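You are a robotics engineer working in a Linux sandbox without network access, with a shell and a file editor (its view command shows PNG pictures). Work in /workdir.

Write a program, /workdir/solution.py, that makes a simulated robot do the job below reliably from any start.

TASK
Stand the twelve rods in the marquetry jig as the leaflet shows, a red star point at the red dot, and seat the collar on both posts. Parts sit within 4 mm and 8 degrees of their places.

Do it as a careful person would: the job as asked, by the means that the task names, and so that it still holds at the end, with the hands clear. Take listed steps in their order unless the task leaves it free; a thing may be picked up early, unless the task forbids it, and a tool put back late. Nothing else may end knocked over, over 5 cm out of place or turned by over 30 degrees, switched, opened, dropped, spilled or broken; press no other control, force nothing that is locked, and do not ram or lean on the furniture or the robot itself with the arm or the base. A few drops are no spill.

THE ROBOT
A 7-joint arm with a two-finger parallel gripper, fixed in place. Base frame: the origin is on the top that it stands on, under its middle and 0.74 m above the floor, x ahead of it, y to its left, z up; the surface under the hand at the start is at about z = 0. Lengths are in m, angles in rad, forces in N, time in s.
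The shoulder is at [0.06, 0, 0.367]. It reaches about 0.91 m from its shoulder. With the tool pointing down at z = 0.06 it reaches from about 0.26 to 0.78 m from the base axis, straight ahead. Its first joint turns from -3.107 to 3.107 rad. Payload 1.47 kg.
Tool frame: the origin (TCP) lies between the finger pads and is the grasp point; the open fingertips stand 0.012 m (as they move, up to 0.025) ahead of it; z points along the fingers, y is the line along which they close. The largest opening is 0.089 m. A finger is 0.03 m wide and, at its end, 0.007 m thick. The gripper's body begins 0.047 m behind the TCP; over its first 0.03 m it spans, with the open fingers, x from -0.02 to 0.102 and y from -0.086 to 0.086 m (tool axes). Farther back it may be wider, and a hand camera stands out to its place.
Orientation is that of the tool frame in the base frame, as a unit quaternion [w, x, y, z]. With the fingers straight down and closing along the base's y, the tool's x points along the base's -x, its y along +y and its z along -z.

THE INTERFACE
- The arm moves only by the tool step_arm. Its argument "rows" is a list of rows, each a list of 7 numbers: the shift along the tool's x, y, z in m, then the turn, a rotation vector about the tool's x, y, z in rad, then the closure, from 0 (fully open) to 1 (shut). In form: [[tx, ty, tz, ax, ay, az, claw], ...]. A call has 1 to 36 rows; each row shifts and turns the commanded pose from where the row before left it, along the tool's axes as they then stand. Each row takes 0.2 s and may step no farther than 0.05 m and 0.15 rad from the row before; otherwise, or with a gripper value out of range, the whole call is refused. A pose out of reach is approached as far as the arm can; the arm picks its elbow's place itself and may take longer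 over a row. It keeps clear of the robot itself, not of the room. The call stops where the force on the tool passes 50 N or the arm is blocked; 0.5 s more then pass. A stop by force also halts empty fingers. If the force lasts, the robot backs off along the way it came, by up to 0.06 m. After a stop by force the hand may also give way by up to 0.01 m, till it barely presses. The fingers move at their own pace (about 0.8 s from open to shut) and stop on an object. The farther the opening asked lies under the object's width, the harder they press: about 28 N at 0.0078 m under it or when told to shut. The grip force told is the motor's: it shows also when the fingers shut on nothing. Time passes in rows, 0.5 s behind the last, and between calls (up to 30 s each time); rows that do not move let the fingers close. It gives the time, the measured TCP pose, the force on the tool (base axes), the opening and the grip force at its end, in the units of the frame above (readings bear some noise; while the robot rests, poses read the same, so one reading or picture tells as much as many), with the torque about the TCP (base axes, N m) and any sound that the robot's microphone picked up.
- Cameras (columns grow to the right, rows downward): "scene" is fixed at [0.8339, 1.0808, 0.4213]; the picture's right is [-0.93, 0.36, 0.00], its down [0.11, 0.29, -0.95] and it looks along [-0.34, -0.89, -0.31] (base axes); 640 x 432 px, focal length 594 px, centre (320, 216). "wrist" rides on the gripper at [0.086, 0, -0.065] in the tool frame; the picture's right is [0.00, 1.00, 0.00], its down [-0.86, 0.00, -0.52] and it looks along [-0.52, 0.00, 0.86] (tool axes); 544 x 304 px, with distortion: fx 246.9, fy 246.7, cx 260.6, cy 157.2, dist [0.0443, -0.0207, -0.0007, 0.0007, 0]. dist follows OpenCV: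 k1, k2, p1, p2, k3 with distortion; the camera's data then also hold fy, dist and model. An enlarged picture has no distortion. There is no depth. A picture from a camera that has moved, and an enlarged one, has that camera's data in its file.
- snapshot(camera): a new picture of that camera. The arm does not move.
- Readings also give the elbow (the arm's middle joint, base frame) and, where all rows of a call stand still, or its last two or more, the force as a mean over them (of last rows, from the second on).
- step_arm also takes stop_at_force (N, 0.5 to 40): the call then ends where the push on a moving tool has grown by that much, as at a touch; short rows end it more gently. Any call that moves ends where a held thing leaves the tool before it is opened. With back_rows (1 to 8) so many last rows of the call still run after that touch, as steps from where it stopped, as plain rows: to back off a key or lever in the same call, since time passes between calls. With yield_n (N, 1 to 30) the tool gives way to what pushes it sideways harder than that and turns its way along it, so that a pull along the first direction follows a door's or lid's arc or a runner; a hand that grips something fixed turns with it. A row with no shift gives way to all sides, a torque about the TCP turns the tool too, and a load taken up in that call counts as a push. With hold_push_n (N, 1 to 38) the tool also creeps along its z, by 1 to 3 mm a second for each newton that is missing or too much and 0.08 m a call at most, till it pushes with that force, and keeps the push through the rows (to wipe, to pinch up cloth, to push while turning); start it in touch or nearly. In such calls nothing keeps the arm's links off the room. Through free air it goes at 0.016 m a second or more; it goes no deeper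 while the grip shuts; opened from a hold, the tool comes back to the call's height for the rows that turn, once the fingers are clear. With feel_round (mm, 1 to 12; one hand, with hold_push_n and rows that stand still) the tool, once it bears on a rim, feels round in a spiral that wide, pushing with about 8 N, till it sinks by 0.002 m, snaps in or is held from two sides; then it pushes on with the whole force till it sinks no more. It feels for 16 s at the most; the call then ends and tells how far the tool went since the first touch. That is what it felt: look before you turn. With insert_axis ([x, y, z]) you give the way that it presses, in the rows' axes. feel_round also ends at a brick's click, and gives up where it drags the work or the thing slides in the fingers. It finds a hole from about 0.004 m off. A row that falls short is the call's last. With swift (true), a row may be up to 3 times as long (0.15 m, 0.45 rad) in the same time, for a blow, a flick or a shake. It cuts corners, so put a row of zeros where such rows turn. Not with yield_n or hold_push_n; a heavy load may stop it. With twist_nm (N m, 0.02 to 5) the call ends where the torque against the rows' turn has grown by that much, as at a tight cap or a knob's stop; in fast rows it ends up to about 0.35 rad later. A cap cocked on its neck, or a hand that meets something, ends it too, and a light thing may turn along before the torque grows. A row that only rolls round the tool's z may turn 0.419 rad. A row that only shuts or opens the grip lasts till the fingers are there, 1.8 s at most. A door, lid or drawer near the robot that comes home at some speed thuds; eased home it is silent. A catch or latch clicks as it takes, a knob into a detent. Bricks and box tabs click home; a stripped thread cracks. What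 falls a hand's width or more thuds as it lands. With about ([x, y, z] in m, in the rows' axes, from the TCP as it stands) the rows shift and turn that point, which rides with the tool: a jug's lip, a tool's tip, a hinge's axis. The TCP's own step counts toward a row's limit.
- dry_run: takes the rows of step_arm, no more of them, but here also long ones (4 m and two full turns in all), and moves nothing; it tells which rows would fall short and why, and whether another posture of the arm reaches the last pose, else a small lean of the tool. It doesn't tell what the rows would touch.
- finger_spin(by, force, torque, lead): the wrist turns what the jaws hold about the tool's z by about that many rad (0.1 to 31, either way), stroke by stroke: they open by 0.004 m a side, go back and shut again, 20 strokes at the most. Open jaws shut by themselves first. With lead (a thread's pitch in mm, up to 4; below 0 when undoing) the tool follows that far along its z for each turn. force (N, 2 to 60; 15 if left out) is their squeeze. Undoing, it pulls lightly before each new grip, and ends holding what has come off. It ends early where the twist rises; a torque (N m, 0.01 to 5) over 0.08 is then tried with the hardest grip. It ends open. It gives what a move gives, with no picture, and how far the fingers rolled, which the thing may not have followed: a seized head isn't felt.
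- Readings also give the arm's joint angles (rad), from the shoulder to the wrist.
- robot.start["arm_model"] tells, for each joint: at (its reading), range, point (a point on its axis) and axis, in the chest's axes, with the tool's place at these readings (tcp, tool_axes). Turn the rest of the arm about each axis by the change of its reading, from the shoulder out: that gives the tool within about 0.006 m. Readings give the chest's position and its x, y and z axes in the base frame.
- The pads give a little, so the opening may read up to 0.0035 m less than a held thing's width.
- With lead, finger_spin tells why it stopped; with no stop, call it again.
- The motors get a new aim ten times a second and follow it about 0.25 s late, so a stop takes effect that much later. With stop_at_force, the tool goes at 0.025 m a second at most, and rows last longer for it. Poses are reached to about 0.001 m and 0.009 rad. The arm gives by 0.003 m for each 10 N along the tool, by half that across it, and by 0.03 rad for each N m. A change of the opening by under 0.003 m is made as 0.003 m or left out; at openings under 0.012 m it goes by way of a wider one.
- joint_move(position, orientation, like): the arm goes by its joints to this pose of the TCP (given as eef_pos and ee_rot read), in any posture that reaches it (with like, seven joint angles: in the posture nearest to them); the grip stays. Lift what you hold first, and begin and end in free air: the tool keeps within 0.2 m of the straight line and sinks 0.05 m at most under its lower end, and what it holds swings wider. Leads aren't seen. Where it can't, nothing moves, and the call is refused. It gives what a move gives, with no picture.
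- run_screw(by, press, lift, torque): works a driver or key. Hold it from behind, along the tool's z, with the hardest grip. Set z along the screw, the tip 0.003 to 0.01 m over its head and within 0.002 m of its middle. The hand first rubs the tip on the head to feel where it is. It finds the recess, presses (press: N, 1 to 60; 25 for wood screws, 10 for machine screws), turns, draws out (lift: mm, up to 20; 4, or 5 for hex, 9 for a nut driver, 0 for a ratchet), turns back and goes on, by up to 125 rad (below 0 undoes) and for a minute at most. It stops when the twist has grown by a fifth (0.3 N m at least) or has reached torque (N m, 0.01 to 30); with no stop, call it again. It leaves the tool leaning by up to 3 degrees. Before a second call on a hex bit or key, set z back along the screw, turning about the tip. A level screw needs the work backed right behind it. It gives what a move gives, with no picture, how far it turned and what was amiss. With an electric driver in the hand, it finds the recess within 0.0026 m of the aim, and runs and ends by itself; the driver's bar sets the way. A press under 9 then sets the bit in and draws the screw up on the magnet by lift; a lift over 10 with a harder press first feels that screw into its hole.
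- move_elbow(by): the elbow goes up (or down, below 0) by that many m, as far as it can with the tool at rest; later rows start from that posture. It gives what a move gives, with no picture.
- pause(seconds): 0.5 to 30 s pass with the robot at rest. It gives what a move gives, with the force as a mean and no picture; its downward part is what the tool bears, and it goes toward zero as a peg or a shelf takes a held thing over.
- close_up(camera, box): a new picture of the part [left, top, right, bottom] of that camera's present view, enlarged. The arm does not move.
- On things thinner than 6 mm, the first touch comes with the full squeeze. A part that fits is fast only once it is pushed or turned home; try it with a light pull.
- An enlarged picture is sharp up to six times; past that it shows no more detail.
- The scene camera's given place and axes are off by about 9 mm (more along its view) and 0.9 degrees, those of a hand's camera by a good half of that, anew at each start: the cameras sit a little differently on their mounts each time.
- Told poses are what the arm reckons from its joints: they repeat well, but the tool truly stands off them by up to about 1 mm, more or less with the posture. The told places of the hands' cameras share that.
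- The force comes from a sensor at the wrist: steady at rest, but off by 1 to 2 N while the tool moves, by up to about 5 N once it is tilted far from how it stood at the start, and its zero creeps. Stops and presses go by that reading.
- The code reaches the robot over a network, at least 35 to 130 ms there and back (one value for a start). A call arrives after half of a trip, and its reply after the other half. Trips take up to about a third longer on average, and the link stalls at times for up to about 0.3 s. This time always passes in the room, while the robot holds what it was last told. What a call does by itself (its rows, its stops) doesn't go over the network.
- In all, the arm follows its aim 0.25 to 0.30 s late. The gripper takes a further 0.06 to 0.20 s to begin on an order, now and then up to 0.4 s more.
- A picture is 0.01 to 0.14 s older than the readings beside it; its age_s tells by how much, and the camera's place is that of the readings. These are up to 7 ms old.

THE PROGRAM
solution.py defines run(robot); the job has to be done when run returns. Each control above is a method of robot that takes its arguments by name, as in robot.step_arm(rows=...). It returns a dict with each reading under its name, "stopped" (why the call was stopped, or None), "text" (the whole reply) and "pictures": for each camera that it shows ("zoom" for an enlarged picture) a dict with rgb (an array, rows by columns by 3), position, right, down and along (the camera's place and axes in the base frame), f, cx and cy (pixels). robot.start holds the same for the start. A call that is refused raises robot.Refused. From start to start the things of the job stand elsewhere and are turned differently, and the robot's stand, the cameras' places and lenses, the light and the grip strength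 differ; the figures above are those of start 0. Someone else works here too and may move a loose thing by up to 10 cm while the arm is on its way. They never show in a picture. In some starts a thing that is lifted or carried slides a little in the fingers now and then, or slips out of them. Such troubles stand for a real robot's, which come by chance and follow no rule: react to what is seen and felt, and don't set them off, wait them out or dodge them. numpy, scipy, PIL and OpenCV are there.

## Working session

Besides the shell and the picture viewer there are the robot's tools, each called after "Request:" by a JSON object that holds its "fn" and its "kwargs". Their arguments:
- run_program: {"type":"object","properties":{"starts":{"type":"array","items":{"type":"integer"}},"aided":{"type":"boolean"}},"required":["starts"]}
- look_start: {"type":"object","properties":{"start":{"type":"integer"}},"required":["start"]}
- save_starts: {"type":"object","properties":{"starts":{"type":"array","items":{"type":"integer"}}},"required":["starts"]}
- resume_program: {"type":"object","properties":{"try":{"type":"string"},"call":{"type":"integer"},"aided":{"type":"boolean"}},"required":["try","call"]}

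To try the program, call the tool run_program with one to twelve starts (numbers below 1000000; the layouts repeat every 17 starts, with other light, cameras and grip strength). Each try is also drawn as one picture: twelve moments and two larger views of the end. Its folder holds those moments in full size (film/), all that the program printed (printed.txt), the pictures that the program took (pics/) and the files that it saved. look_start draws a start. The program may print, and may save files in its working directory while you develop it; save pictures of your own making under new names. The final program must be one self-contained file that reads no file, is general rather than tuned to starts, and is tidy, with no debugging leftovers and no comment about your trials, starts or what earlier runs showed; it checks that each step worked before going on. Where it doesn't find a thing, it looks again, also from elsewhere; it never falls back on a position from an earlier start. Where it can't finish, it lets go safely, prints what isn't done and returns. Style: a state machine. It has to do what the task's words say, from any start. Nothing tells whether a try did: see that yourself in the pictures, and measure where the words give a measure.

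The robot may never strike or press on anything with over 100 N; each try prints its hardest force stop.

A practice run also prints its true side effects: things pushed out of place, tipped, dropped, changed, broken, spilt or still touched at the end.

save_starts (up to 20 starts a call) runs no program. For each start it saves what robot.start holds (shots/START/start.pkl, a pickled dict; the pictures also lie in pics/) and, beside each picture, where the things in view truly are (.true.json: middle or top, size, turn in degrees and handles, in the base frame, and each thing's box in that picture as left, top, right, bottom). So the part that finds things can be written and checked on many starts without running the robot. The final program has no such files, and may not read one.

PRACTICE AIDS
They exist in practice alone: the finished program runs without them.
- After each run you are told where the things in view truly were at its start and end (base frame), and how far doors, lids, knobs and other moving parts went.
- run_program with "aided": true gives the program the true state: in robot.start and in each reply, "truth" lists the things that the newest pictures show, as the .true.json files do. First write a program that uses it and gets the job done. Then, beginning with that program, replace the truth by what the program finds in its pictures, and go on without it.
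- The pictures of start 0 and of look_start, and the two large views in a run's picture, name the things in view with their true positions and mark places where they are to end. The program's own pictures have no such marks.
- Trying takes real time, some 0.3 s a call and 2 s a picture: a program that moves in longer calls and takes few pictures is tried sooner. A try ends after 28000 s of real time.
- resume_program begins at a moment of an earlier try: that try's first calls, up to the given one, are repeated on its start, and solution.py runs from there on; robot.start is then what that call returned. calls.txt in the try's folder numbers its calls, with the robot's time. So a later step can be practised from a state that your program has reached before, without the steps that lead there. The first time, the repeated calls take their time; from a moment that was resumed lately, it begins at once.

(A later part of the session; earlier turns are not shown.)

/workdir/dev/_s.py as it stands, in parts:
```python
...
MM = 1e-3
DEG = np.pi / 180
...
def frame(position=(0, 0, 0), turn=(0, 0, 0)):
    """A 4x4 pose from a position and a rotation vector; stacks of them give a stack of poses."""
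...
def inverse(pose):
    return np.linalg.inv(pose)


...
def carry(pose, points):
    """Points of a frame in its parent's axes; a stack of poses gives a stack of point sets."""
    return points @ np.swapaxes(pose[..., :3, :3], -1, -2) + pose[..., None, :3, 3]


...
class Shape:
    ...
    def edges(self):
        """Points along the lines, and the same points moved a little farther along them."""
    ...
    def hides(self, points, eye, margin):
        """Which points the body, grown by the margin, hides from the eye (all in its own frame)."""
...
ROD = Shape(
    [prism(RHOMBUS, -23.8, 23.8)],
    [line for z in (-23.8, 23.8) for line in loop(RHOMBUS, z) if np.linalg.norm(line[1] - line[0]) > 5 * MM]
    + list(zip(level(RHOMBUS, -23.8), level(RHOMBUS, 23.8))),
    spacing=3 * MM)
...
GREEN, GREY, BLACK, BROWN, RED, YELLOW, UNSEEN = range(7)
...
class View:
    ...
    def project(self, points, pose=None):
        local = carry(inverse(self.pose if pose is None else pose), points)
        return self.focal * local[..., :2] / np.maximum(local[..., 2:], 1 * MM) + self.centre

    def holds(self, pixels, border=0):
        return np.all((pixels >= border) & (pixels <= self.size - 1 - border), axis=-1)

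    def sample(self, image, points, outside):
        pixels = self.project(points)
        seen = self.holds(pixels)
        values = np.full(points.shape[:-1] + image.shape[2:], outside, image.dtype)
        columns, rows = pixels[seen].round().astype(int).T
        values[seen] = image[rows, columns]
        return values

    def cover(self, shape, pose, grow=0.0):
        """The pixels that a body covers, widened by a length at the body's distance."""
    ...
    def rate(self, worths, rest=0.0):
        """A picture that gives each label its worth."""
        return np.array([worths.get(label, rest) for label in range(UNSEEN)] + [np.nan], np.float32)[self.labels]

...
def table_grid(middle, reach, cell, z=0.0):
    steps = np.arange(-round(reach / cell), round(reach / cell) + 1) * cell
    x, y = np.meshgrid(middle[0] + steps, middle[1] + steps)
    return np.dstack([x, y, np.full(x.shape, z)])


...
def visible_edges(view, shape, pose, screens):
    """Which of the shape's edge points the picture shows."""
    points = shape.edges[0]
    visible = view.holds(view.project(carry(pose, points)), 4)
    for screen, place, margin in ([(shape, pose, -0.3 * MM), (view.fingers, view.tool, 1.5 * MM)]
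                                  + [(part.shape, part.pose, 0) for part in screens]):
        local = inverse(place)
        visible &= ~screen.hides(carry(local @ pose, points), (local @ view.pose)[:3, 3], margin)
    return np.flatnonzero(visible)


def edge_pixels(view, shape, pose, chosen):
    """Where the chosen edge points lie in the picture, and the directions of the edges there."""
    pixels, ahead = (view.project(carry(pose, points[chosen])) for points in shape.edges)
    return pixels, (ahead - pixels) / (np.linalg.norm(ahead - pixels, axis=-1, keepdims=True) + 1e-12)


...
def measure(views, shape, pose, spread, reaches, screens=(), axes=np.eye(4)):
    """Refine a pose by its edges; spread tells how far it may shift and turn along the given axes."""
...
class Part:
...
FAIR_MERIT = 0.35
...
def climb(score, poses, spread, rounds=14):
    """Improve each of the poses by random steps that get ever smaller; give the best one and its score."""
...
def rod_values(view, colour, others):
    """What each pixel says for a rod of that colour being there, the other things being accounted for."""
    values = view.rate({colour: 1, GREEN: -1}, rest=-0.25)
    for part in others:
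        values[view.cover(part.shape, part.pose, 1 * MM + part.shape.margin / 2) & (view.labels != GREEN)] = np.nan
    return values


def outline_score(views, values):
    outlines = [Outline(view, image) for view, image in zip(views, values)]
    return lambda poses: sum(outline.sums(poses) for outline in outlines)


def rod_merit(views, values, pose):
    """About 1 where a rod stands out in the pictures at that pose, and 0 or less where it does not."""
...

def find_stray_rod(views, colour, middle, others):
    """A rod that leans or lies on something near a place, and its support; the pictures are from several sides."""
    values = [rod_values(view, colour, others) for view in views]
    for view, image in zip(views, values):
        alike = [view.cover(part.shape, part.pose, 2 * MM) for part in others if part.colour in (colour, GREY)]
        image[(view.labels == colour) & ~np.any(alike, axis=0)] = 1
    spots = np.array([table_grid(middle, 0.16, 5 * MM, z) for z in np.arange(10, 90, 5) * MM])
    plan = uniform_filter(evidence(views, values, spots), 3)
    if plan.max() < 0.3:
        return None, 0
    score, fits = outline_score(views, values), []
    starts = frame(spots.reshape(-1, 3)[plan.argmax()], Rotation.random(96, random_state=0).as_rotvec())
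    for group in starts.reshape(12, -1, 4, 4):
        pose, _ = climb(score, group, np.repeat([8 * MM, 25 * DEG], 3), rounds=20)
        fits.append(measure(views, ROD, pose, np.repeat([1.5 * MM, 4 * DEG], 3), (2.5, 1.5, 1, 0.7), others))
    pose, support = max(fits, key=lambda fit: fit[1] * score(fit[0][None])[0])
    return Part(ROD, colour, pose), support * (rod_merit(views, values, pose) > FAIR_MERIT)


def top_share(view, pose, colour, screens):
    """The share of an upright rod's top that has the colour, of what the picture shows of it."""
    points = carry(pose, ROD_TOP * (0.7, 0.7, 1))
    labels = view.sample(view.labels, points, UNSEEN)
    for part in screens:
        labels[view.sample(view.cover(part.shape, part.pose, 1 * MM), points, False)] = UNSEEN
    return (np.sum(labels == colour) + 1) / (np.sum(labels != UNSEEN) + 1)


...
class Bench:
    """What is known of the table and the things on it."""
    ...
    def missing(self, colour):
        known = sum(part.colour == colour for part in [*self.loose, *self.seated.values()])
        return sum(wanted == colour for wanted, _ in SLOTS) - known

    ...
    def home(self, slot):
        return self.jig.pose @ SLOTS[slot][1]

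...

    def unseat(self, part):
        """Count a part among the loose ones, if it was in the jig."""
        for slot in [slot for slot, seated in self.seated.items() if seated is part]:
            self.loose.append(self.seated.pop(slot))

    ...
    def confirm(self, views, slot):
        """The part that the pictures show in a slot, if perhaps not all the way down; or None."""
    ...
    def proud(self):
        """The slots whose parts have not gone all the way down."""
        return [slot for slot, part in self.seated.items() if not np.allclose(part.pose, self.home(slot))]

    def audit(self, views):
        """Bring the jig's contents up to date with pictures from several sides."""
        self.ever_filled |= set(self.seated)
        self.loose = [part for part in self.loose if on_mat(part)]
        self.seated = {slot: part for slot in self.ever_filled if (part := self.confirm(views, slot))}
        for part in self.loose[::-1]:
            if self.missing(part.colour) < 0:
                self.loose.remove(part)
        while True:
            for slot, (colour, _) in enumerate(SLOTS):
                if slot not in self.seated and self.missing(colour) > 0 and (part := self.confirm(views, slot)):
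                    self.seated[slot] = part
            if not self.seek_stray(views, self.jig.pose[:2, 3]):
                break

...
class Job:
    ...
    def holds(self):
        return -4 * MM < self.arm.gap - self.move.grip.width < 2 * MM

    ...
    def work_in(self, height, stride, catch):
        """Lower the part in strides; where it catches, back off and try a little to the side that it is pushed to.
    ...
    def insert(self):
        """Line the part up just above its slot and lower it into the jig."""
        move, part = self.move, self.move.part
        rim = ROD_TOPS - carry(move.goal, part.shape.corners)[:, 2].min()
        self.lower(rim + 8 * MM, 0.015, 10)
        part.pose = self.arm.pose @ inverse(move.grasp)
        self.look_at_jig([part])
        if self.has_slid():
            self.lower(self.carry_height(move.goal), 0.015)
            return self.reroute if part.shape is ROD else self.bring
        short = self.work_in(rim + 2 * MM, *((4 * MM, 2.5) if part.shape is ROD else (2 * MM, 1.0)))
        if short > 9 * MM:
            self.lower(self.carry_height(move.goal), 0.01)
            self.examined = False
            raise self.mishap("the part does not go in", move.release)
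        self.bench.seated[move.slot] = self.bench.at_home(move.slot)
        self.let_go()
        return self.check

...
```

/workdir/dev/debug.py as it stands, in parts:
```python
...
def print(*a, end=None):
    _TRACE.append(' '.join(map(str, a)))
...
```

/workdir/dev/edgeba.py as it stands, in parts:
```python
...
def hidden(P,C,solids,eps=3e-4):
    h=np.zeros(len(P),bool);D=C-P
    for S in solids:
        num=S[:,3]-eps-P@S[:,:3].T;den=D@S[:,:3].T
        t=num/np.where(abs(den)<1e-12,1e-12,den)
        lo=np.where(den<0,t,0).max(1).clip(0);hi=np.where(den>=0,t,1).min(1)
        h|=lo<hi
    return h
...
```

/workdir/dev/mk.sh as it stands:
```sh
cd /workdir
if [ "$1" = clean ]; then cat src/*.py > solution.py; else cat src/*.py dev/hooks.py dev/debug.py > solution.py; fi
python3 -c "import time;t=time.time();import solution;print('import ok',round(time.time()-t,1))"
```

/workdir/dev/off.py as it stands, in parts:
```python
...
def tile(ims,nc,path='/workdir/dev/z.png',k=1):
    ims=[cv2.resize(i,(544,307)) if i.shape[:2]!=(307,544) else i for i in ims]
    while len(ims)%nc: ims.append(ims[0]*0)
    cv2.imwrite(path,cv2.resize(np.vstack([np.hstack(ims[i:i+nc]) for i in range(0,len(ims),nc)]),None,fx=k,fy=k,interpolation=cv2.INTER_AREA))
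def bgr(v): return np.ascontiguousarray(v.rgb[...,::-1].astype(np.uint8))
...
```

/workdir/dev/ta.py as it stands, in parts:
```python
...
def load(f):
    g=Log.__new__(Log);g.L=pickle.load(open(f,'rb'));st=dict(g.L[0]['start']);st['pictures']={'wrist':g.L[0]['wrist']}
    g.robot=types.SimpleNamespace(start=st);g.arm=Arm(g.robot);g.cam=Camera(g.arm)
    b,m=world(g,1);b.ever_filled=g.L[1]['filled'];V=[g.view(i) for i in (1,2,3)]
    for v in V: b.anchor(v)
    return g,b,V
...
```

```bash
cd /workdir && cat src/30_arm.py src/60_planner.py
```

```text
# ---------------------------------------------------------------- the arm

FULL_GAP = 0.089
STRETCHED = 0.55


def tool_pose(reading):
    w, x, y, z = reading["ee_rot"]
    return frame(reading["eef_pos"], Rotation.from_quat([x, y, z, w]).as_rotvec())


class Kinematics:
    """Forward and inverse kinematics, for many postures at once."""

    def __init__(self, start):
        model = start["arm_model"]
        axes, origin = np.array(start["chest axes"]).T, np.array(start["chest position"])
        self.zero = np.array(model["at"])
        self.low, self.high = np.array(model["range"]).T
        self.points = np.array(model["point"]) @ axes.T + origin
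        self.axes = np.array(model["axis"]) @ axes.T
        self.axes /= np.linalg.norm(self.axes, axis=1, keepdims=True)
        self.tool = np.eye(4)
        self.tool[:3, :3] = Rotation.from_matrix(axes @ np.array(model["tool_axes"]).T).as_matrix()
        self.tool[:3, 3] = axes @ model["tcp"] + origin
        self.shoulder = self.points[0]
        self.cross = np.array([np.cross(np.eye(3), axis) for axis in self.axes])

    def forward(self, postures):
        """Tool poses, and a point on each joint's axis with that axis."""
        angles = np.atleast_2d(postures) - self.zero
        pose = np.tile(np.eye(4), (len(angles), 1, 1))
        points, axes = [], []
        for point, axis, cross, angle in zip(self.points, self.axes, self.cross, angles.T):
            points.append(pose[:, :3, :3] @ point + pose[:, :3, 3])
            axes.append(pose[:, :3, :3] @ axis)
            step = np.tile(np.eye(4), (len(angles), 1, 1))
            step[:, :3, :3] += (np.sin(angle)[:, None, None] * cross
                                + (1 - np.cos(angle))[:, None, None] * (cross @ cross))
            step[:, :3, 3] = point - step[:, :3, :3] @ point
            pose = pose @ step
        return pose @ self.tool, np.stack(points, 1), np.stack(axes, 1)

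    def azimuth(self, position):
        offset = position[..., :2] - self.shoulder[:2]
        return np.arctan2(offset[..., 1], offset[..., 0])

    def radius(self, position):
        return np.linalg.norm(position[..., :2] - self.shoulder[:2], axis=-1)

    def spot(self, radius, azimuth, height):
        return self.shoulder * (1, 1, 0) + radius * heading(azimuth) + height * UP

    def solve(self, poses, seeds=None):
        """Elbow-up postures for the poses, and which of them are within reach."""
        poses = np.reshape(poses, (-1, 4, 4))
        if seeds is None:
            azimuth = self.azimuth(poses[:, :3, 3] - 0.2 * poses[:, :3, 2])
            q = np.tile([0, 0.3, 0, 2.0, 0, np.pi - 2.3, 0], (len(poses), 1))
            q[:, 0] = azimuth
            q[:, 6] = wrap(azimuth - np.arctan2(poses[:, 1, 1], poses[:, 0, 1]) - np.pi / 2)
        else:
            q = np.broadcast_to(seeds, (len(poses), 7)).copy()
        for step in range(45):
            tool, points, axes = self.forward(q)
            miss = np.c_[poses[:, :3, 3] - tool[:, :3, 3],
                         0.3 * turn_of(poses[:, :3, :3] @ np.swapaxes(tool[:, :3, :3], 1, 2))]
            slope = np.concatenate([np.cross(axes, tool[:, None, :3, 3] - points), 0.3 * axes], 2)
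            upright = np.array([0, 0, 1, 0, 0.15, 0, 0]) * (2e-3 if step < 30 else 0)
            normal = slope @ np.swapaxes(slope, 1, 2) + np.diag(upright + (1e-3 if step < 30 else 1e-4))
            change = np.linalg.solve(normal, slope @ miss[..., None] - (upright * q)[..., None])[..., 0]
            q = q + change / np.maximum(1, np.abs(change).max(1, keepdims=True) / 0.4)
            if seeds is None:
                q[:, 6] = wrap(q[:, 6])
            q[:, 3] = np.maximum(q[:, 3], STRETCHED)
        reached = np.linalg.norm(miss, axis=1) < 0.5 * MM
        return q, reached & np.all((q > self.low + 0.08) & (q < self.high - 0.08), axis=1)


class Arm:
    """The robot's controls, with the commanded pose and the newest readings kept at hand."""

    def __init__(self, robot):
        self.robot = robot
        self.kinematics = Kinematics(robot.start)
        self.reading = robot.start
        self.aim = self.pose
        self.closure = 0.0

    @property
    def pose(self):
        return tool_pose(self.reading)

    @property
    def posture(self):
        return np.array(self.reading["joint angles"])

    @property
    def gap(self):
        return self.reading["finger_gap"]

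    @property
    def force(self):
        return np.array(self.reading["contact_force"])

    def _take(self, reading, aim):
        self.reading = reading
        short = np.linalg.norm(self.pose[:3, 3] - aim[:3, 3]) > 4 * MM
        self.aim = self.pose if reading["stopped"] else aim
        return not (reading["stopped"] or short)

    def slide(self, pose, step=0.02, force=None):
        """Move the tool straight to a pose; tell whether it got there."""
        start = self.aim
        count = int(np.ceil(max(np.linalg.norm(pose[:3, 3] - start[:3, 3]) / step,
                                np.linalg.norm(turn_of(inverse(start) @ pose)) / 0.1, 1)))
        path = [blend(start, pose, i / count) for i in range(count + 1)]
        guard = {} if force is None else {"stop_at_force": force}
        for first in range(0, count, 36):
            part = path[first:first + 37]
            moves = [inverse(a) @ b for a, b in zip(part, part[1:])]
            rows = [[*move[:3, 3].tolist(), *turn_of(move).tolist(), self.closure] for move in moves]
            if not self._take(self.robot.step_arm(rows=rows, **guard), part[-1]):
                return False
        return True

    def swing(self, pose, posture):
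        """Move by the joints to a pose, in the given posture; tell whether the robot took the move on."""
        x, y, z, w = Rotation.from_matrix(pose[:3, :3]).as_quat().tolist()
        try:
            reading = self.robot.joint_move(position=pose[:3, 3].tolist(), orientation=[w, x, y, z],
                                            like=posture.tolist())
        except self.robot.Refused:
            return False
        if not self._take(reading, pose):
            raise Trouble(reading["stopped"] or "the arm fell short")
        return True

    def set_gap(self, gap):
        self.closure = float(np.clip(1 - gap / FULL_GAP, 0, 1))
        self._take(self.robot.step_arm(rows=[[0, 0, 0, 0, 0, 0, self.closure]]), self.aim)


# ---------------------------------------------------------------- planning

ENTRY = 0.10
CARRY = 0.085
OVERHANG = 0.26
SWEEP = np.array([0.7, 0.7, 0.5, 0.5, 0.3, 0.3, 0.12])


def pad_axes(pose):
    """Axes at the tool: y along its closing line and z as steeply up as the plane of the pads allows."""
    across = pose[..., :3, 1]
    up = UP - across * across[..., 2:]
    up /= np.linalg.norm(up, axis=-1, keepdims=True) + 1e-9
    axes = pose.copy()
    axes[..., :3, :3] = np.stack([np.cross(across, up), across, up], axis=-1)
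    return axes


def way_out(pose, height):
    """The pose drawn up by a height in the plane of the pads, and also backward where the stand overhangs."""
    overhung = np.linalg.norm(pose[..., :2, 3], axis=-1, keepdims=True) < OVERHANG
    way = pad_axes(pose)[..., :3, 2] - 3 * overhung * pose[..., :3, 2]
    return frame(way / np.maximum(way[..., 2:], 0.5) * height) @ pose


def box_distance(points, box):
    return np.sqrt(sum(np.maximum(np.maximum(box[2 * k] - points[..., k], points[..., k] - box[2 * k + 1]), 0) ** 2
                       for k in range(3)))


class Surroundings:
    """What the hand and the arm have to keep clear of: points, each with a margin, and walls round the mat.

    Tool poses at which something went wrong are shunned.
    """

    def __init__(self, kinematics, parts, sides=(), shunned=()):
        self.kinematics, self.sides, self.shunned = kinematics, sides, shunned
        self.points = np.vstack([carry(part.pose, part.shape.skin) for part in parts])
        self.margins = np.concatenate([np.full(len(part.shape.skin), part.shape.margin) for part in parts])
        self.tall = self.points[:, 2] > 0.09

    @cached_property
    def tree(self):
        return cKDTree(self.points)

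    def hand_room(self, pose, boxes):
        """The hand's least distance from any thing, up to 5 cm."""
        local = (self.points - pose[:3, 3]) @ pose[:3, :3]
        local[:, 1] = np.abs(local[:, 1])
        near = np.all((local > boxes[:, 0::2].min(0) - 0.06) & (local < boxes[:, 1::2].max(0) + 0.06), axis=1)
        local, margins = local[near], self.margins[near]
        return min([np.min(box_distance(local, box) - margins, initial=0.05) for box in boxes]
                   + [lowest(pose, boxes, np.array([-x, -y, 0])) - offset for x, y, offset in self.sides])

    def arm_room(self, posture):
        """The least distance of the forearm and the wrist from any thing."""
        tool, joints, _ = self.kinematics.forward(posture)
        elbow, wrist, flange = joints[0, 3], joints[0, 5], carry(tool[0], np.array([[0, 0, -0.16]]))[0]
        middles = np.vstack([np.linspace(elbow, wrist, 6), np.linspace(wrist, joints[0, 6], 3),
                             np.linspace(joints[0, 6], flange, 3)])
        radii = np.r_[np.linspace(0.09, 0.065, 6), [0.06] * 3, [0.05] * 3]
        rooms = [cdist(middles, self.points[self.tall]) - radii[:, None] - self.margins[self.tall], middles[:, 2] - radii]
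        if len(self.sides):
            rooms.append(inside(self.sides, middles[3:]) - radii[3:])
        return min(room.min() for room in rooms)

    def load_room(self, points):
        distances, nearest = self.tree.query(points)
        return np.min(distances - self.margins[nearest])

    def room(self, posture, boxes):
        pose = self.kinematics.forward(posture)[0][0]
        return min(self.hand_room(pose, boxes), lowest(pose, boxes), self.arm_room(posture))

    def efforts(self, poses, gap, least, load=None):
        """How awkward it is to work at each tool pose: infinite where the hand cannot get in with that least room.

        The points of a load have to come free on the way out.
        """
        boxes, efforts = boxes_of(gap), np.full(len(poses), np.inf)
        postures, workable = self.kinematics.solve(poses)
        entries, enterable = self.kinematics.solve(way_out(poses, ENTRY), postures)
        for k in np.flatnonzero(workable & enterable & (lowest(poses, boxes) > 1 * MM)):
            room = min(self.hand_room(poses[k], boxes), lowest(poses[k], boxes[2:]))
            if room <= least or min(self.arm_room(postures[k]), self.arm_room(entries[k])) < 5 * MM:
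                continue
            way = [way_out(poses[k], height) for height in (0.012, 0.025, 0.04, 0.065, ENTRY)]
            room = min(room, *(self.hand_room(pose, boxes) for pose in way))
            if room > least and (load is None or all(
                    self.load_room(load + (pose - poses[k])[:3, 3]) > -0.5 * MM for pose in way)):
                efforts[k] = lean_effort(poses[k]) + 2 * max(0, 1 - (room - least) / 0.012) ** 2
        return efforts + self.dread(poses)

    def dread(self, poses):
        """An added effort for each shunned pose that a tool pose is much like."""
        return sum(2.0 * (np.linalg.norm(poses[:, :3, 3] - pose[:3, 3], axis=1) < 15 * MM)
                   * (np.linalg.norm(turn_of(inverse(pose) @ poses), axis=1) < 20 * DEG) for pose in self.shunned)


def lean_effort(poses):
    return np.where(poses[..., 2, 2] < -0.2, 2 * (1 + poses[..., 2, 2]), np.inf)


def lowest(poses, boxes, up=UP):
    """The height of the hand's lowest corner."""
    local = (up @ poses[..., :3, :3])[..., None, :]
    heights = (np.minimum(local[..., 0] * boxes[:, 0], local[..., 0] * boxes[:, 1]) - np.abs(local[..., 1]) * boxes[:, 3]
               + np.minimum(local[..., 2] * boxes[:, 4], local[..., 2] * boxes[:, 5]))
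    return poses[..., :3, 3] @ up + heights.min(-1)


def boxes_of(gap, load=None):
    """The hand's boxes in m, with one more around the points of a load."""
    boxes = hand_boxes(gap) * MM
    if load is None:
        return boxes
    low, high = load.min(0), load.max(0)
    return np.vstack([boxes, [low[0], high[0], 0, max(high[1], -low[1]), low[2], high[2]]])


class Pilot:
    """Takes the hand from place to place on checked ways."""

    def __init__(self, arm):
        self.arm, self.kinematics = arm, arm.kinematics

    def has_room(self, pose, surroundings):
        (posture,), (reachable,) = self.kinematics.solve(pose)
        return reachable and surroundings.room(posture, boxes_of(self.arm.gap)) > 0.03

    def high_posture(self, azimuth, roll, height):
        posture = self.kinematics.solve(hand_down(self.kinematics.spot(0.42, azimuth, height), azimuth))[0][0]
        return np.r_[posture[:6], roll]

    def hops(self, start, goal, longest):
        """Postures from start to goal, so spaced that the tool goes no farther than that between two of them."""
        places = self.kinematics.forward(np.linspace(start, goal, 20))[0][:, :3, 3]
        return np.linspace(start, goal, 2 + int(np.linalg.norm(np.diff(places, axis=0), axis=1).sum() / longest))

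    def detours(self, start, goal, longest):
        """Lists of postures to pass on the way: low and direct ones first, then high ones, then any."""
        line = self.hops(start, goal, longest)
        poses = self.kinematics.forward(line)[0]
        poses[:, 2, 3] = np.linspace(poses[0, 2, 3], poses[-1, 2, 3], len(line))
        for rise in (0, 0.04, 0.1, 0.2, 0.3):
            postures, reached = self.kinematics.solve(raised(poses, rise), line)
            if reached[1:-1].all():
                yield list(postures[reached] if rise else postures[1:-1])
        for height in (0.22, 0.30, 0.42):
            first, middle, last = (self.high_posture(q[0], q[6], height) for q in (start, (start + goal) / 2, goal))
            yield from ([middle], [first], [last], [first, last])
        changes = np.random.default_rng(0).normal((0, 0, 0.15, 0, 0, 0), (0.08, 0.08, 0.08, 0, 0, 0.6), (80, 2, 6))
        for change in changes:
            postures, reached = self.kinematics.solve(nudged(poses[[0, -1]], change), line[[0, -1]])
            if reached.all():
                yield list(postures)

    def free_routes(self, goal, surroundings, load):
        boxes, start = boxes_of(self.arm.gap, load), self.arm.posture
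        least = min(0.02, surroundings.room(start, boxes), surroundings.room(goal, boxes))
        wanted = min(0.7 * least, least - 2 * MM)
        longest = 0.3 if load is None else 0.16
        for detour in self.detours(start, goal, longest):
            route = [q for a, b in zip([start] + detour, detour + [goal]) for q in self.hops(a, b, 1.1 * longest)[1:]]
            way = np.vstack([np.linspace(a, b, 2 + int(np.max(np.abs(b - a) * SWEEP) / 0.02))[1:]
                             for a, b in zip([start] + route, route)])
            if all(surroundings.room(posture, boxes) >= wanted for posture in way[:-1]):
                yield route

    def travel(self, pose, surroundings, load=None):
        (goal,), (reachable,) = self.kinematics.solve(pose)
        if not reachable:
            raise Trouble("a pose is out of reach")
        for refusals in range(5):
            route = next(islice(self.free_routes(goal, surroundings, load), refusals, None), None)
            if route is None:
                break
            if all(map(self.arm.swing, [*self.kinematics.forward(np.array(route))[0][:-1], pose], route)):
                return
        raise Trouble("there is no free way for the arm")
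```

```bash
cd /workdir && cat src/65_grips.py dev/hooks.py dev/debug.py dev/sab.py; ls dev/cases | wc -l; ls runs
```

```text
# ---------------------------------------------------------------- grips

GRIP_DEPTH = 12 * MM
RELEASE_PLAY = 5 * MM


@dataclass
class Grip:
    """Ways to hold a part across one width: tool poses in the part's frame, each with a cost."""
    width: float
    opening: float
    grasps: np.ndarray
    costs: np.ndarray


def grasp(across, along, tip, width):
    """The tool pose that closes along `across` and points along `along`, its fingertips at `tip`."""
    pose = frame(tip - tip_ahead(width) * along)
    pose[:3, :3] = np.column_stack([np.cross(across, along), across, along])
    return pose


def make_grip(width, play, rated_grasps):
    grasps, costs = zip(*rated_grasps)
    return Grip(width, width + play, np.array(grasps), np.array(costs))


def top_grip(play):
    """Two faces near either end of a rod, the fingers along it."""
    return make_grip(ROD_WIDTH, play, [
        (turn @ grasp(across, -UP, (ROD_LENGTH / 2 - GRIP_DEPTH) * UP + shift * np.cross(across, UP), ROD_WIDTH),
         abs(shift) * 30) for turn in ROD_TURNS for across in (heading(60 * DEG), heading(120 * DEG))
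        for shift in (-3 * MM, 0, 3 * MM)])


def side_grip(width, play, angles, cost):
    """Two opposite faces or edges of a rod, the fingers at any slant to it."""
    rated = []
    core = np.mgrid[-3:3:7j, -24:24:25j].reshape(2, -1).T * MM
    for angle, slant, height, bite in product(angles, range(0, 360, 15), (-12, 0, 12), (-13, -9, -5, 0, 8)):
        across = heading(angle * DEG)
        sideways = np.cross(across, UP)
        along = np.sin(slant * DEG) * sideways - np.cos(slant * DEG) * UP
        pose = grasp(across, along, height * MM * UP + bite * MM * along, width)
        x, _, z = carry(inverse(pose), core @ [sideways, UP]).T
        under_pad = np.mean((np.abs(x) < 15 * MM) & (z < tip_ahead(width)) & (z > 0))
        if under_pad > 0.06 and z.min() > -25 * MM:
            rated.append((pose, cost + max(0, 1 - under_pad / 0.4)))
    return make_grip(width, play, rated)


def lying_grip():
    """The slanted faces of a rod that lies on the mat, the pads going in as deep as the mat lets them."""
    rated = []
    for angle, side, end, slant, height in product((60, 120, 240, 300), (-1, 1), (-1, 1), (20, 30, 40), (-8, 0, 6)):
        across = heading(angle * DEG)
        inward, downward = side * np.cross(across, UP), end * UP
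        along = np.cos(slant * DEG) * inward + np.sin(slant * DEG) * downward
        tip = height * MM * downward - (0.5 * MM + 15 * MM * np.sin(slant * DEG)) * inward
        rated.append((grasp(across, along, tip, ROD_WIDTH), slant / 25 - height / 40))
    return make_grip(ROD_WIDTH, 7 * MM, rated)


def end_grip(play):
    """The two end faces of a rod."""
    return make_grip(ROD_LENGTH, play, [
        (grasp(np.array([0, 0, side]), heading(angle * DEG), bite * MM * heading(angle * DEG), ROD_LENGTH), -bite / 15)
        for side, angle, bite in product((-1.0, 1.0), range(0, 360, 10), (-5.5, -2, 3, 8))])


def tab_grip():
    """The sides of either of the collar's tabs."""
    rated = []
    for turn, side, slant in product(COLLAR_TURNS, (-1.0, 1.0), np.array([-30, -15, 0, 15, 30]) * DEG):
        along = np.array([np.sin(slant), 0, -np.cos(slant)])
        tip = np.array([TAB_PLACE, 0, 2 * MM + 15 * MM * abs(np.sin(slant))])
        rated.append((turn @ grasp(np.array([0, side, 0]), along, tip, TAB_WIDTH), abs(slant) + 0.3 * (side < 0)))
    return make_grip(TAB_WIDTH, 14 * MM, rated)


def ring_grip():
    """The inside and the outside of one of the collar's six sides."""
    rated = []
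    for angle, side, slant in product(range(30, 360, 60), (-1, 1), np.array([-30, -15, 0, 15, 30]) * DEG):
        outward = heading(angle * DEG)
        along = np.sin(slant) * np.cross(outward, UP) - np.cos(slant) * UP
        tip = 53.5 * MM * outward + (2 * MM + 15 * MM * abs(np.sin(slant))) * UP
        rated.append((grasp(side * outward, along, tip, RING_WIDTH), 1 + abs(slant)))
    return make_grip(RING_WIDTH, 14 * MM, rated)


def touch_grip(rod):
    """The shut fingertips, at any slant, on the middle of the uppermost face of a rod."""
    corners = carry(rod.pose, ROD_CORNERS)
    spot = corners[np.argsort(corners[:, 2])[4:]].mean(0)
    tips, rated = level(oblong(-15, 15, -7, 7), tip_ahead(0) / MM), []
    for yaw, pitch, roll in product(np.arange(0, 360, 30) * DEG, np.arange(-60, 61, 20) * DEG, np.array([-25, 0, 25]) * DEG):
        pose = hand_down(spot, yaw, pitch) @ frame(turn=(roll, 0, 0))
        heights = carry(pose, tips)[:, 2]
        rated.append((inverse(rod.pose) @ pose @ frame(-tips[heights < heights.min() + 1 * MM].mean(0)), abs(roll)))
    return make_grip(0, 0, rated)


TOP_GRIPS = [top_grip(16 * MM), top_grip(8 * MM)]
SIDE_GRIPS = [side_grip(ROD_WIDTH, 16 * MM, (60, 120, 240, 300), 0), side_grip(45.8 * MM, 16 * MM, (0, 180), 0.7),
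              side_grip(27.3 * MM, 14 * MM, (90, 270), 1.2), side_grip(ROD_WIDTH, 7 * MM, (60, 120, 240, 300), 0.8)]
END_GRIPS = [end_grip(14 * MM), end_grip(6 * MM)]
LYING_GRIP, TAB_GRIP, RING_GRIP = lying_grip(), tab_grip(), ring_grip()


@dataclass
class Move:
    """A part taken with a grasp and brought to a goal: a slot of the jig, or (no slot) a place on the mat.

    Where the fingers have no room beside the goal, the part is let go `lift` above it.
    """
    part: Part
    grip: Grip
    slot: int
    grasp: np.ndarray
    goal: np.ndarray
    lift: float
    effort: float

    @property
    def pick(self):
        return self.part.pose @ self.grasp

    @property
    def release(self):
        return raised(self.goal @ self.grasp, self.lift)


def best_delivery(surroundings, part, grip, slot, grasps, costs, goals):
    """The least awkward move with any of the grasps to any of the goals, or None."""
    gap, options = grip.width + RELEASE_PLAY, []
    for (chosen, cost), goal in product(zip(grasps, costs), goals):
        if np.isfinite(lean_effort(goal @ chosen)):
            options.append(Move(part, grip, slot, chosen, goal, 0.0, cost))
            lift = ROD_TOPS + 1.5 * MM - lowest(goal @ chosen, boxes_of(gap))
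            if slot is not None and part.shape is ROD and 0 < lift < 0.022:
                options.append(Move(part, grip, slot, chosen, goal, lift, cost + 2.5))
    if options:
        efforts = surroundings.efforts(np.array([move.release for move in options]), gap,
                                       4 * MM if slot is None else 0.7 * MM)
        for move, effort in zip(options, efforts):
            move.effort += effort
    return easiest(options)


def easiest(moves):
    return min((move for move in moves if move and np.isfinite(move.effort)), key=lambda move: move.effort, default=None)


def best_move(surroundings, part, grip, slot, goals):
    """The least awkward way to take a part with that grip and bring it to one of the goals, or None."""
    def guess(poses):
        boxes = boxes_of(grip.opening)
        clear = (lowest(poses, boxes) > 1 * MM) & (lowest(poses, boxes[2:]) > 4 * MM)
        return np.where(clear, lean_effort(poses), np.inf)

    picks, load = part.pose @ grip.grasps, carry(part.pose, part.shape.skin)
    guesses = grip.costs + guess(picks)
    at_goal = np.full(len(picks), np.inf)
    at_goal[np.isfinite(guesses)] = guess(goals[:, None] @ grip.grasps[np.isfinite(guesses)]).min(0)
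    order = np.argsort(guesses + at_goal)[:np.isfinite(at_goal).sum()]
    for first in range(0, len(order), 48):
        batch = order[first:first + 48]
        costs = grip.costs[batch] + surroundings.efforts(picks[batch], grip.opening, 2 * MM, load)
        kept = np.argsort(costs + at_goal[batch])[:min(np.isfinite(costs).sum(), 4 if slot is None else 12)]
        move = best_delivery(surroundings, part, grip, slot, grip.grasps[batch[kept]], costs[kept], goals)
        if move:
            return move
    return None



# ---- development only: print what the states do
def _truth_near(pose, name):
    T = [t for t in (SPY.truth or []) if name in t['name']]
    return min(T, key=lambda t: np.linalg.norm(np.array(t['centre']) - pose[:3, 3]), default=None)
def _r(x, n=1): return ' '.join(f'{v:.{n}f}' for v in np.atleast_1d(x))
def _diff(part, pose):
    t = _truth_near(pose, COLOUR_NAMES[part.colour].split()[0])
    if t is None: return ''
    c = pose[:3, 3] + (pose[:3, 2] * 0.0065 if part.shape is COLLAR else 0)
    return f"| true-own {_r((np.array(t['centre']) - c) * 1e3)} yaw {wrap(t['yaw'] * DEG - yaw_of(pose), np.pi) / DEG:.1f} tilt {t['tilt']}"
def _at(): return f'   [{SPY.n}|{len(_LOG) - 1}]'
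def _note(self, what, *a):
    m = self.move
    if what == 'sight':
        print(_at(), f'sight sup {a[1]:.2f}', _diff(a[0], a[0].pose))
    elif what in ('grasp', 'slid'):
        new = inverse(self.arm.pose) @ a[0]; old = inverse(m.grasp)
        extra = f'sup {a[1]:.2f}' if what == 'grasp' else f'gain {a[1]:.3f} far {a[2] * 1e3:.1f} score {a[3]:.2f}'
        print(_at(), f'{what} {extra} shift {_r((new[:3, 3] - old[:3, 3]) * 1e3)} turn {_r(turn_of(new @ inverse(old)) / DEG)}', _diff(m.part, a[0] if what == 'grasp' else m.part.pose))
    else:
        print(_at(), what, *a)
Job.note = _note
def _bnote(self, what, slot, part, pose, support, share):
    import sys
    off = inverse(self.jig.pose) @ pose; home = SLOTS[slot][1]
    bad = support < 0.55 or share < 0.8 or apart(off, home) > 0.002 or abs(off[2, 3] - home[2, 3]) > 0.0015
    if bad or (slot == max(self.seated, default=-1)):
        print(_at(), f'confirm {slot} sup {support:.2f} share {share:.2f} off {_r((off - home)[:3, 3] * 1e3)} yaw {wrap(yaw_of(off) - yaw_of(home), np.pi) / DEG:.1f}', _diff(part, pose))
Bench.note = _bnote
def _wrap_state(name):
    f = getattr(Job, name)
    def g(self):
        global JOB
        JOB = self
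        r = f(self); m = self.move
        if name == 'choose' and r.__name__ == 'approach':
            p = m.part.pose @ m.grasp
            print(f'[{SPY.n}] t={SPY.last["time"]:.0f} slot {m.slot} {COLOUR_NAMES[m.part.colour]} at {_r(m.part.pose[:3, 3], 3)} tilt {tilt_of(m.part.pose) / DEG:.0f} -> {_r(m.goal[:3, 3], 3)} w {m.grip.width * 1e3:.0f}/{m.grip.opening * 1e3:.0f} lean {tilt_of(p) / DEG:.0f}/{tilt_of(m.goal @ m.grasp) / DEG:.0f} effort {m.effort:.1f}')
        elif name != 'choose':
            b = self.bench
            print(f'[{SPY.n}] {name}: jig {_r(b.jig.pose[:2, 3], 4)} {yaw_of(b.jig.pose) / DEG:.2f} mount {_r(self.camera.mount[:3, 3] * 1e3)} missing', [b.missing(c) for c in (BROWN, RED, YELLOW, BLACK)], 'seated', len(b.seated), 'log', len(_LOG) - 1, *[f'STRAY {_r(p.pose[:3, 3], 3)} tilt {tilt_of(p.pose) / DEG:.0f} {_diff(p, p.pose)}' for p in b.loose if not on_mat(p)])
        return r
    g.__name__ = name
    setattr(Job, name, g)
for _n in ('survey', 'calibrate', 'take_stock', 'glance', 'search', 'examine', 'inspect', 'press', 'reroute', 'choose'): _wrap_state(_n)
def _world():
    j = globals().get('JOB')
    if not j or not j.bench: return None
    b = j.bench; m = j.move
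    return dict(mount=j.camera.mount, mat=j.camera.mat, sides=b.mat, jig=b.jig.pose, leaflet=b.leaflet.pose, loose=[(p.colour, p.pose) for p in b.loose], seated={k: (p.colour, p.pose) for k, p in b.seated.items()},
                move=m and dict(colour=m.part.colour, pose=m.part.pose, grasp=m.grasp, goal=m.goal, slot=m.slot, lift=m.lift, width=m.grip.width))


# ---- development only: record pictures and truth
import pickle as _pickle, time as _time, traceback as _tb
_LOG = []; _TRACE = []; _print = print
def print(*a, end=None):
    _TRACE.append(' '.join(map(str, a)))
class _Spy:
    def __init__(s, robot):
        s._r = robot; s.start = robot.start; s.Refused = robot.Refused; s.last = robot.start; s.n = 0; s.truth = robot.start.get('truth')
        _LOG.append(dict(tag='start', start={k: v for k, v in robot.start.items() if k != 'pictures'}, pic=robot.start['pictures'].get('scene'), wrist=robot.start['pictures'].get('wrist')))
    def __getattr__(s, name):
        def call(**k):
            s.n += 1
            if s.n > 1500: raise RuntimeError('call cap')
            try:
                r = getattr(s._r, name)(**k)
            except s.Refused as e:
                print(f'   [{s.n}] {name} refused: {e}'); raise
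            if 'eef_pos' in r: s.last = r
            if r.get('truth'): s.truth = r['truth']
            if r.get('stopped'): print(f'   [{s.n}] {name} stopped: {r["stopped"][:60]} F {r.get("contact_force")}')
            for key in r:
                if 'sound' in key or 'heard' in key: print(f'   [{s.n}] {key}: {r[key]}')
            for cam, pic in r.get('pictures', {}).items():
                import sys
                f = sys._getframe(1); names = []
                while f and len(names) < 5:
                    names.append(f.f_code.co_name); f = f.f_back
                _LOG.append(dict(tag=f'{s.n}:' + '/'.join(names[1:4]), n=s.n, pic=pic, truth=r.get('truth'), world=globals().get('_world', lambda: None)(), last={k: v for k, v in s.last.items() if k not in ('pictures', 'truth', 'text', 'arm_model')}))
            return r
        return call
_run = run
def run(robot):
    global SPY
    SPY = _Spy(robot); t = _time.time(); c = _time.process_time()
    try:
        _run(SPY)
    except Exception:
        print(_tb.format_exc())
    finally:
        for i in range(0, len(_LOG), 60): _pickle.dump(_LOG[i:i + 60], open(f'log{i // 60:02d}.pkl', 'wb'))
        open('trace.txt', 'w').write('\n'.join(_TRACE) + '\n')
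        _print('\n'.join([x[-300:] if 'Traceback' in x else x[:90] for x in _TRACE if x.startswith(('Setback', 'Done', 'Not done', 'Traceback', '!'))][-8:]))
        _print({k: sum(k in x for x in _TRACE) for k in ('] t=', 'caught', 'search:', 'inspect:', 'examine:', 'press:', 'reroute:', 'drawn')}, f'real {_time.time() - t:.0f} s, cpu {_time.process_time() - c:.0f} s')

# ---- development only: drop parts over the jig
_bring = Job.bring
def _sab_bring(self):
    m = self.move; done = self.__dict__.setdefault('sabotaged', set())
    rng = self.__dict__.setdefault('rng', np.random.default_rng(int(abs(self.bench.jig.pose[0, 3]) * 1e6)))
    if m.slot in SAB and m.slot not in done:
        done.add(m.slot)
        off = frame(rng.uniform(0, 1) ** 0.7 * SAB_R * heading(rng.uniform(0, 6.3)))
        load = carry(inverse(m.grasp), m.part.shape.corners)
        self.pilot.travel(off @ raised(m.goal @ m.grasp, self.carry_height(m.goal)), self.bench.surroundings(), load)
        self.arm.set_gap(m.grip.width + 6 * MM); self.arm.set_gap(m.grip.width - 10 * MM)
        print('!DROP slot', m.slot, _r(off[:2, 3] * 1e3))
        raise Trouble('the part slipped out')
    return _bring(self)
_sab_bring.__name__ = 'bring'
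Job.bring = _sab_bring
60
002_start0
003_start0
004_start0
005_start0
006_start0
006_start13
007_start0
008_start0
009_start15
010_start2
010_start5
010_start6
010_start9
011_start0
011_start13
011_start2
011_start5
011_start6
012_start0
013_start0
014_start0
015_start1
015_start2
015_start3
015_start4
016_start1
021_start1
021_start10
021_start6
024_start13
024_start15
024_start3
024_start4
025_start4
026_start0
026_start2
027_start2
028_start0
029_start0
030_start11
030_start12
030_start5
030_start7
030_start8
030_start9
031_start5
032_start14
032_start16
032_start18
032_start23
032_start5
032_start9
033_start14
034_start14
035_start14
036_start14
037_start14
038_start14
039_start19
039_start21
039_start32
```

```bash
cd /workdir && python3 - <<'E'
import sys;sys.path.insert(0,'dev');from ed import *
cut(R,'def find_stray_rod','def top_share','''def find_stray_rod(views, colour, middle, others):
    """A rod that leans or lies on something near a place, and its support; the pictures are from several sides."""
    values = [rod_values(view, colour, others) for view in views]
    spots, votes = np.array([table_grid(middle, 0.16, 6 * MM, z) for z in np.arange(12, 120, 6) * MM]), 0
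    for view, image in zip(views, values):
        alike = [view.cover(part.shape, part.pose, 2 * MM) for part in others if part.colour in (colour, GREY)]
        image[(view.labels == colour) & ~np.any(alike, axis=0)] = 1
        worths = np.where(image == 1, 1, np.nan_to_num(view.rate({colour: 0.2, GREY: -0.3}, rest=-1)))
        votes = votes + view.sample(worths, spots, 0) * ~view.screened(spots, others)
    plan = uniform_filter(votes, 3)
    if plan.max() < 0.6:
        return None, 0
    score, fits = outline_score(views, values), []
    starts = frame(spots.reshape(-1, 3)[plan.argmax()], Rotation.random(96, random_state=0).as_rotvec())
    for group in starts.reshape(12, -1, 4, 4):
        pose, _ = climb(score, group, np.repeat([8 * MM, 25 * DEG], 3), rounds=20)
        fits.append(measure(views, ROD, pose, np.repeat([1.5 * MM, 4 * DEG], 3), (2.5, 1.5, 1, 0.7), others))
    pose, support = max(fits, key=lambda fit: fit[1] * score(fit[0][None])[0])
    return Part(ROD, colour, pose), support * (rod_merit(views, values, pose) > FAIR_MERIT)


''')
sub(V,'''    @cached_property
    def tints(self):''','''    def hidden(self, points, shape, pose, margin=0.0):
        """Which points lie behind a body, or in it."""
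        local = inverse(pose)
        return shape.hides(carry(local, points.reshape(-1, 3)), (local @ self.pose)[:3, 3], margin).reshape(points.shape[:-1])

    def screened(self, points, parts):
        return np.any([np.zeros(points.shape[:-1])] + [self.hidden(points, part.shape, part.pose) for part in parts], axis=0)

    @cached_property
    def tints(self):''')
cut(F,'    points = shape.edges[0]\n','\n\ndef edge_pixels','''    points = carry(pose, shape.edges[0])
    return np.flatnonzero(view.holds(view.project(points), 4) & ~view.hidden(points, shape, pose, -0.3 * MM)
                          & ~view.hidden(points, view.fingers, view.tool, 1.5 * MM) & ~view.screened(points, screens))
''')
E
sh dev/mk.sh; cat dev/off.py | head -40; cd dev; time python3 ta.py '039*'
```

```text
import ok 0.7
"""offline helpers: load a log and rebuild views"""
import pickle,glob,sys,time,types,numpy as np,cv2
np.set_printoptions(precision=3,suppress=True,linewidth=170)
src=''.join(open(f).read() for f in sorted(glob.glob('/workdir/src/*.py')))
open('/workdir/dev/_s.py','w').write(src)
sys.path.insert(0,'/workdir/dev')
from _s import *
class Log:
        path=path if '/' in path else '/workdir/runs/'+path
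        s.path=path
        s.L=sum((pickle.load(open(f,'rb')) for f in sorted(glob.glob(path+'/log*.pkl'))),[]);st=dict(s.L[0]['start'])
        st['pictures']={'wrist':s.L[0].get('wrist') or pickle.load(open('/workdir/shots/0/start.pkl','rb'))['pictures']['wrist']}
        s.robot=types.SimpleNamespace(start=st);s.arm=Arm(s.robot);s.cam=Camera(s.arm)
    def view(s,i):
        l=s.L[i];return View(s.cam,l['pic'],tool_pose(l['last']),l['last']['finger_gap'])
    def truth(s,idx):
        out={}
        for i in idx:
            for t in s.L[i]['truth'] or []: out[(t['name'],tuple(t['centre']))]=t
        return list(out.values())
PAL=np.array([[60,140,60],[200,200,200],[0,0,0],[20,70,130],[0,0,255],[0,230,255],[255,0,255],[255,128,0]],np.uint8)
def tile(ims,nc,path='/workdir/dev/z.png',k=1):
    ims=[cv2.resize(i,(544,307)) if i.shape[:2]!=(307,544) else i for i in ims]
    while len(ims)%nc: ims.append(ims[0]*0)
    cv2.imwrite(path,cv2.resize(np.vstack([np.hstack(ims[i:i+nc]) for i in range(0,len(ims),nc)]),None,fx=k,fy=k,interpolation=cv2.INTER_AREA))
def bgr(v): return np.ascontiguousarray(v.rgb[...,::-1].astype(np.uint8))
def draw(im,v,shape,pose,col=(255,0,0)):
    for b in shape.blocks:
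        cv2.polylines(im,[cv2.convexHull((np.clip(v.project(carry(pose,b)),-2e3,2e3)*8).round().astype(np.int32))],True,col,1,cv2.LINE_AA,3)
    return im
def world(g,i):
    w=g.L[i]['world'];g.cam.mount=w['mount'];g.cam.mat=w['mat']
    b=Bench(g.arm.kinematics,w['sides'],w['jig'],w['leaflet'])
    mk=lambda c,p:Part(COLLAR if c==BLACK else ROD,c,p)
    b.loose=[mk(*x) for x in w['loose']];b.seated={k:mk(*x) for k,x in w['seated'].items()}
    b.spots=table_grid(w['jig'][:2,3],0.64,4*MM)
    return b,w['move']
def dots(im,v,shape,pose,col=(255,0,0)):
    for q in v.project(carry(pose,shape.edges[0][~shape.hides(shape.edges[0],(inverse(pose)@v.pose)[:3,3],-3e-4)])): cv2.circle(im,tuple((q*8).round().astype(int).clip(-9999,9999).tolist()),5,col,-1,cv2.LINE_AA,3)
039_start32_99.pkl 6 0 2s ['phantom seat8 red [ 0.478 -0.174  0.043] 0', 'missed red ma [0.491, -0.167, 0.07] 57', 'missed brown  [0.522, -0.15, 0.037] 1', 'missed brown  [0.479, -0.149, 0.037] 0'] 4
24 of 25
real	0m47.413s
user	0m58.606s
sys	0m0.443s
```

```bash
cd /workdir/dev; cat > t9.py <<'E'
from ta import *
import _s
g,b,V=load('cases/039_start32_99.pkl')
Bench.note=lambda s,w,slot,part,pose,sup,share:print(slot,'sup %.2f share %.2f'%(sup,share),(pose-part.pose)[:3,3]*1e3)
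print(b.ever_filled,sorted(b.seated));b.audit(V)
tile([bgr(v) for v in V],3)
E
python3 t9.py; cd ..; grep -h "confirm" runs/032*/trace.txt runs/039*/trace.txt | awk '{print $3,$5}' | awk '$1<12{h[int($2*10)]++}END{for(k=0;k<=10;k++)print k/10,h[k]}'
```

```text
{0, 1, 2, 3, 4, 5, 6} [0, 1, 2, 3, 4, 5, 6]
0 sup 0.56 share 0.01 [ 0.041 -0.684 -0.033]
1 sup 0.67 share 0.49 [ 1.681 -1.42   0.312]
2 sup 0.87 share 1.00 [-0.383 -0.572  0.09 ]
3 sup 0.76 share 0.73 [-0.126 -0.952  0.518]
4 sup 0.71 share 1.00 [-0.272  0.281  0.069]
5 sup 0.77 share 1.00 [-0.34   0.445  0.303]
6 sup 0.72 share 1.00 [ 0.45  -0.201  0.194]
0 sup 0.51 share 0.01 [ 0.064 -0.784  0.005]
1 sup 0.64 share 0.49 [ 1.665 -1.408  0.309]
7 sup 0.43 share 0.09 [ 1.182  0.017 -0.031]
8 sup 0.40 share 0.95 [-0.532 -1.639  5.879]
0 
0.1 
0.2 34
0.3 27
0.4 28
0.5 15
0.6 41
0.7 45
0.8 58
0.9 35
1 1
```

View /workdir/dev/z.png

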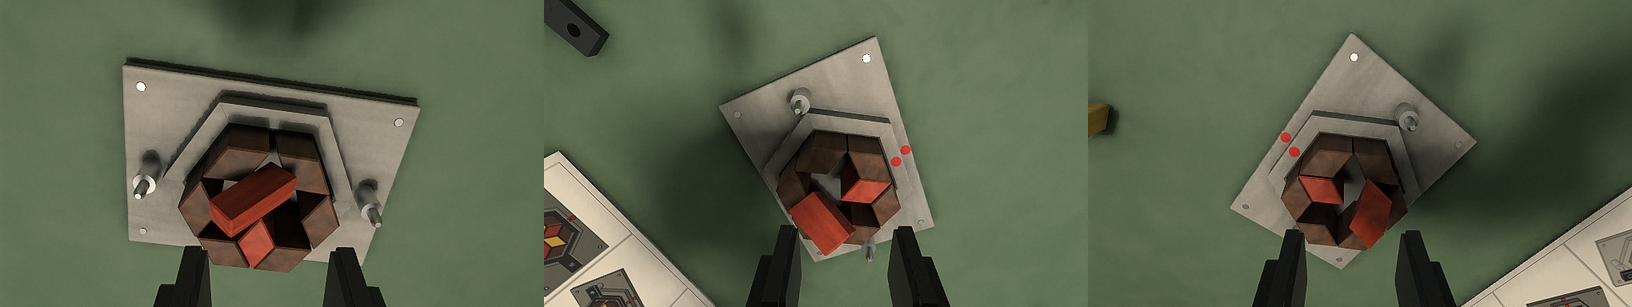

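```bash
cd /workdir && python3 - <<'E'
import sys;sys.path.insert(0,'dev');from ed import *
sub(B,'''                if slot not in self.seated and self.missing(colour) > 0 and (part := self.confirm(views, slot)):
                    self.seated[slot] = part
''','''                part = slot not in self.seated and self.missing(colour) > 0 and self.confirm(views, slot)
                if part and (slot in self.ever_filled or self.is_home(part, slot)):
                    self.seated[slot] = part
''')
sub(B,'''        return [slot for slot, part in self.seated.items() if not np.allclose(part.pose, self.home(slot))]
''','''        return [slot for slot, part in self.seated.items() if not self.is_home(part, slot)]
''')
sub(B,'''    def unseat(self, part):''','''    def is_home(self, part, slot):
        return np.allclose(part.pose, self.home(slot))

    def unseat(self, part):''')
sub(J,'''        short = self.work_in(rim''','''        self.bench.ever_filled.add(move.slot)
        short = self.work_in(rim''')
E
sh dev/mk.sh; cd dev; time python3 ta.py '039*' & (cd /workdir/dev; sleep 3; python3 ta.py '02*' '030*' '032*' '038*'); wait
```

```text
import ok 0.7
028_start0_106.pkl 3 0 3s ['missed brown  [0.49, 0.154, 0.024] 90'] 1
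028_start0_52.pkl 3 1 7s ['phantom stray brown [0.492 0.154 0.029] 89'] 1
028_start0_79.pkl 3 0 4s ['missed brown  [0.49, 0.154, 0.024] 90'] 1
030_start8_23.pkl 0 0 0s ['missed brown  [0.441, -0.076, 0.018] 105'] 1
030_start8_42.pkl 1 0 0s ['missed brown  [0.441, -0.076, 0.018] 105'] 1
030_start8_68.pkl 3 0 0s ['missed brown  [0.441, -0.076, 0.018] 105'] 1
038_start14_68.pkl 11 2 12s ['phantom stray brown [0.48  0.134 0.021] 84', 'missed brown  [0.466, 0.143, 0.037] 0'] 2
25 of 25
28 of 35
real	1m22.692s
user	1m24.766s
sys	0m0.503s
```

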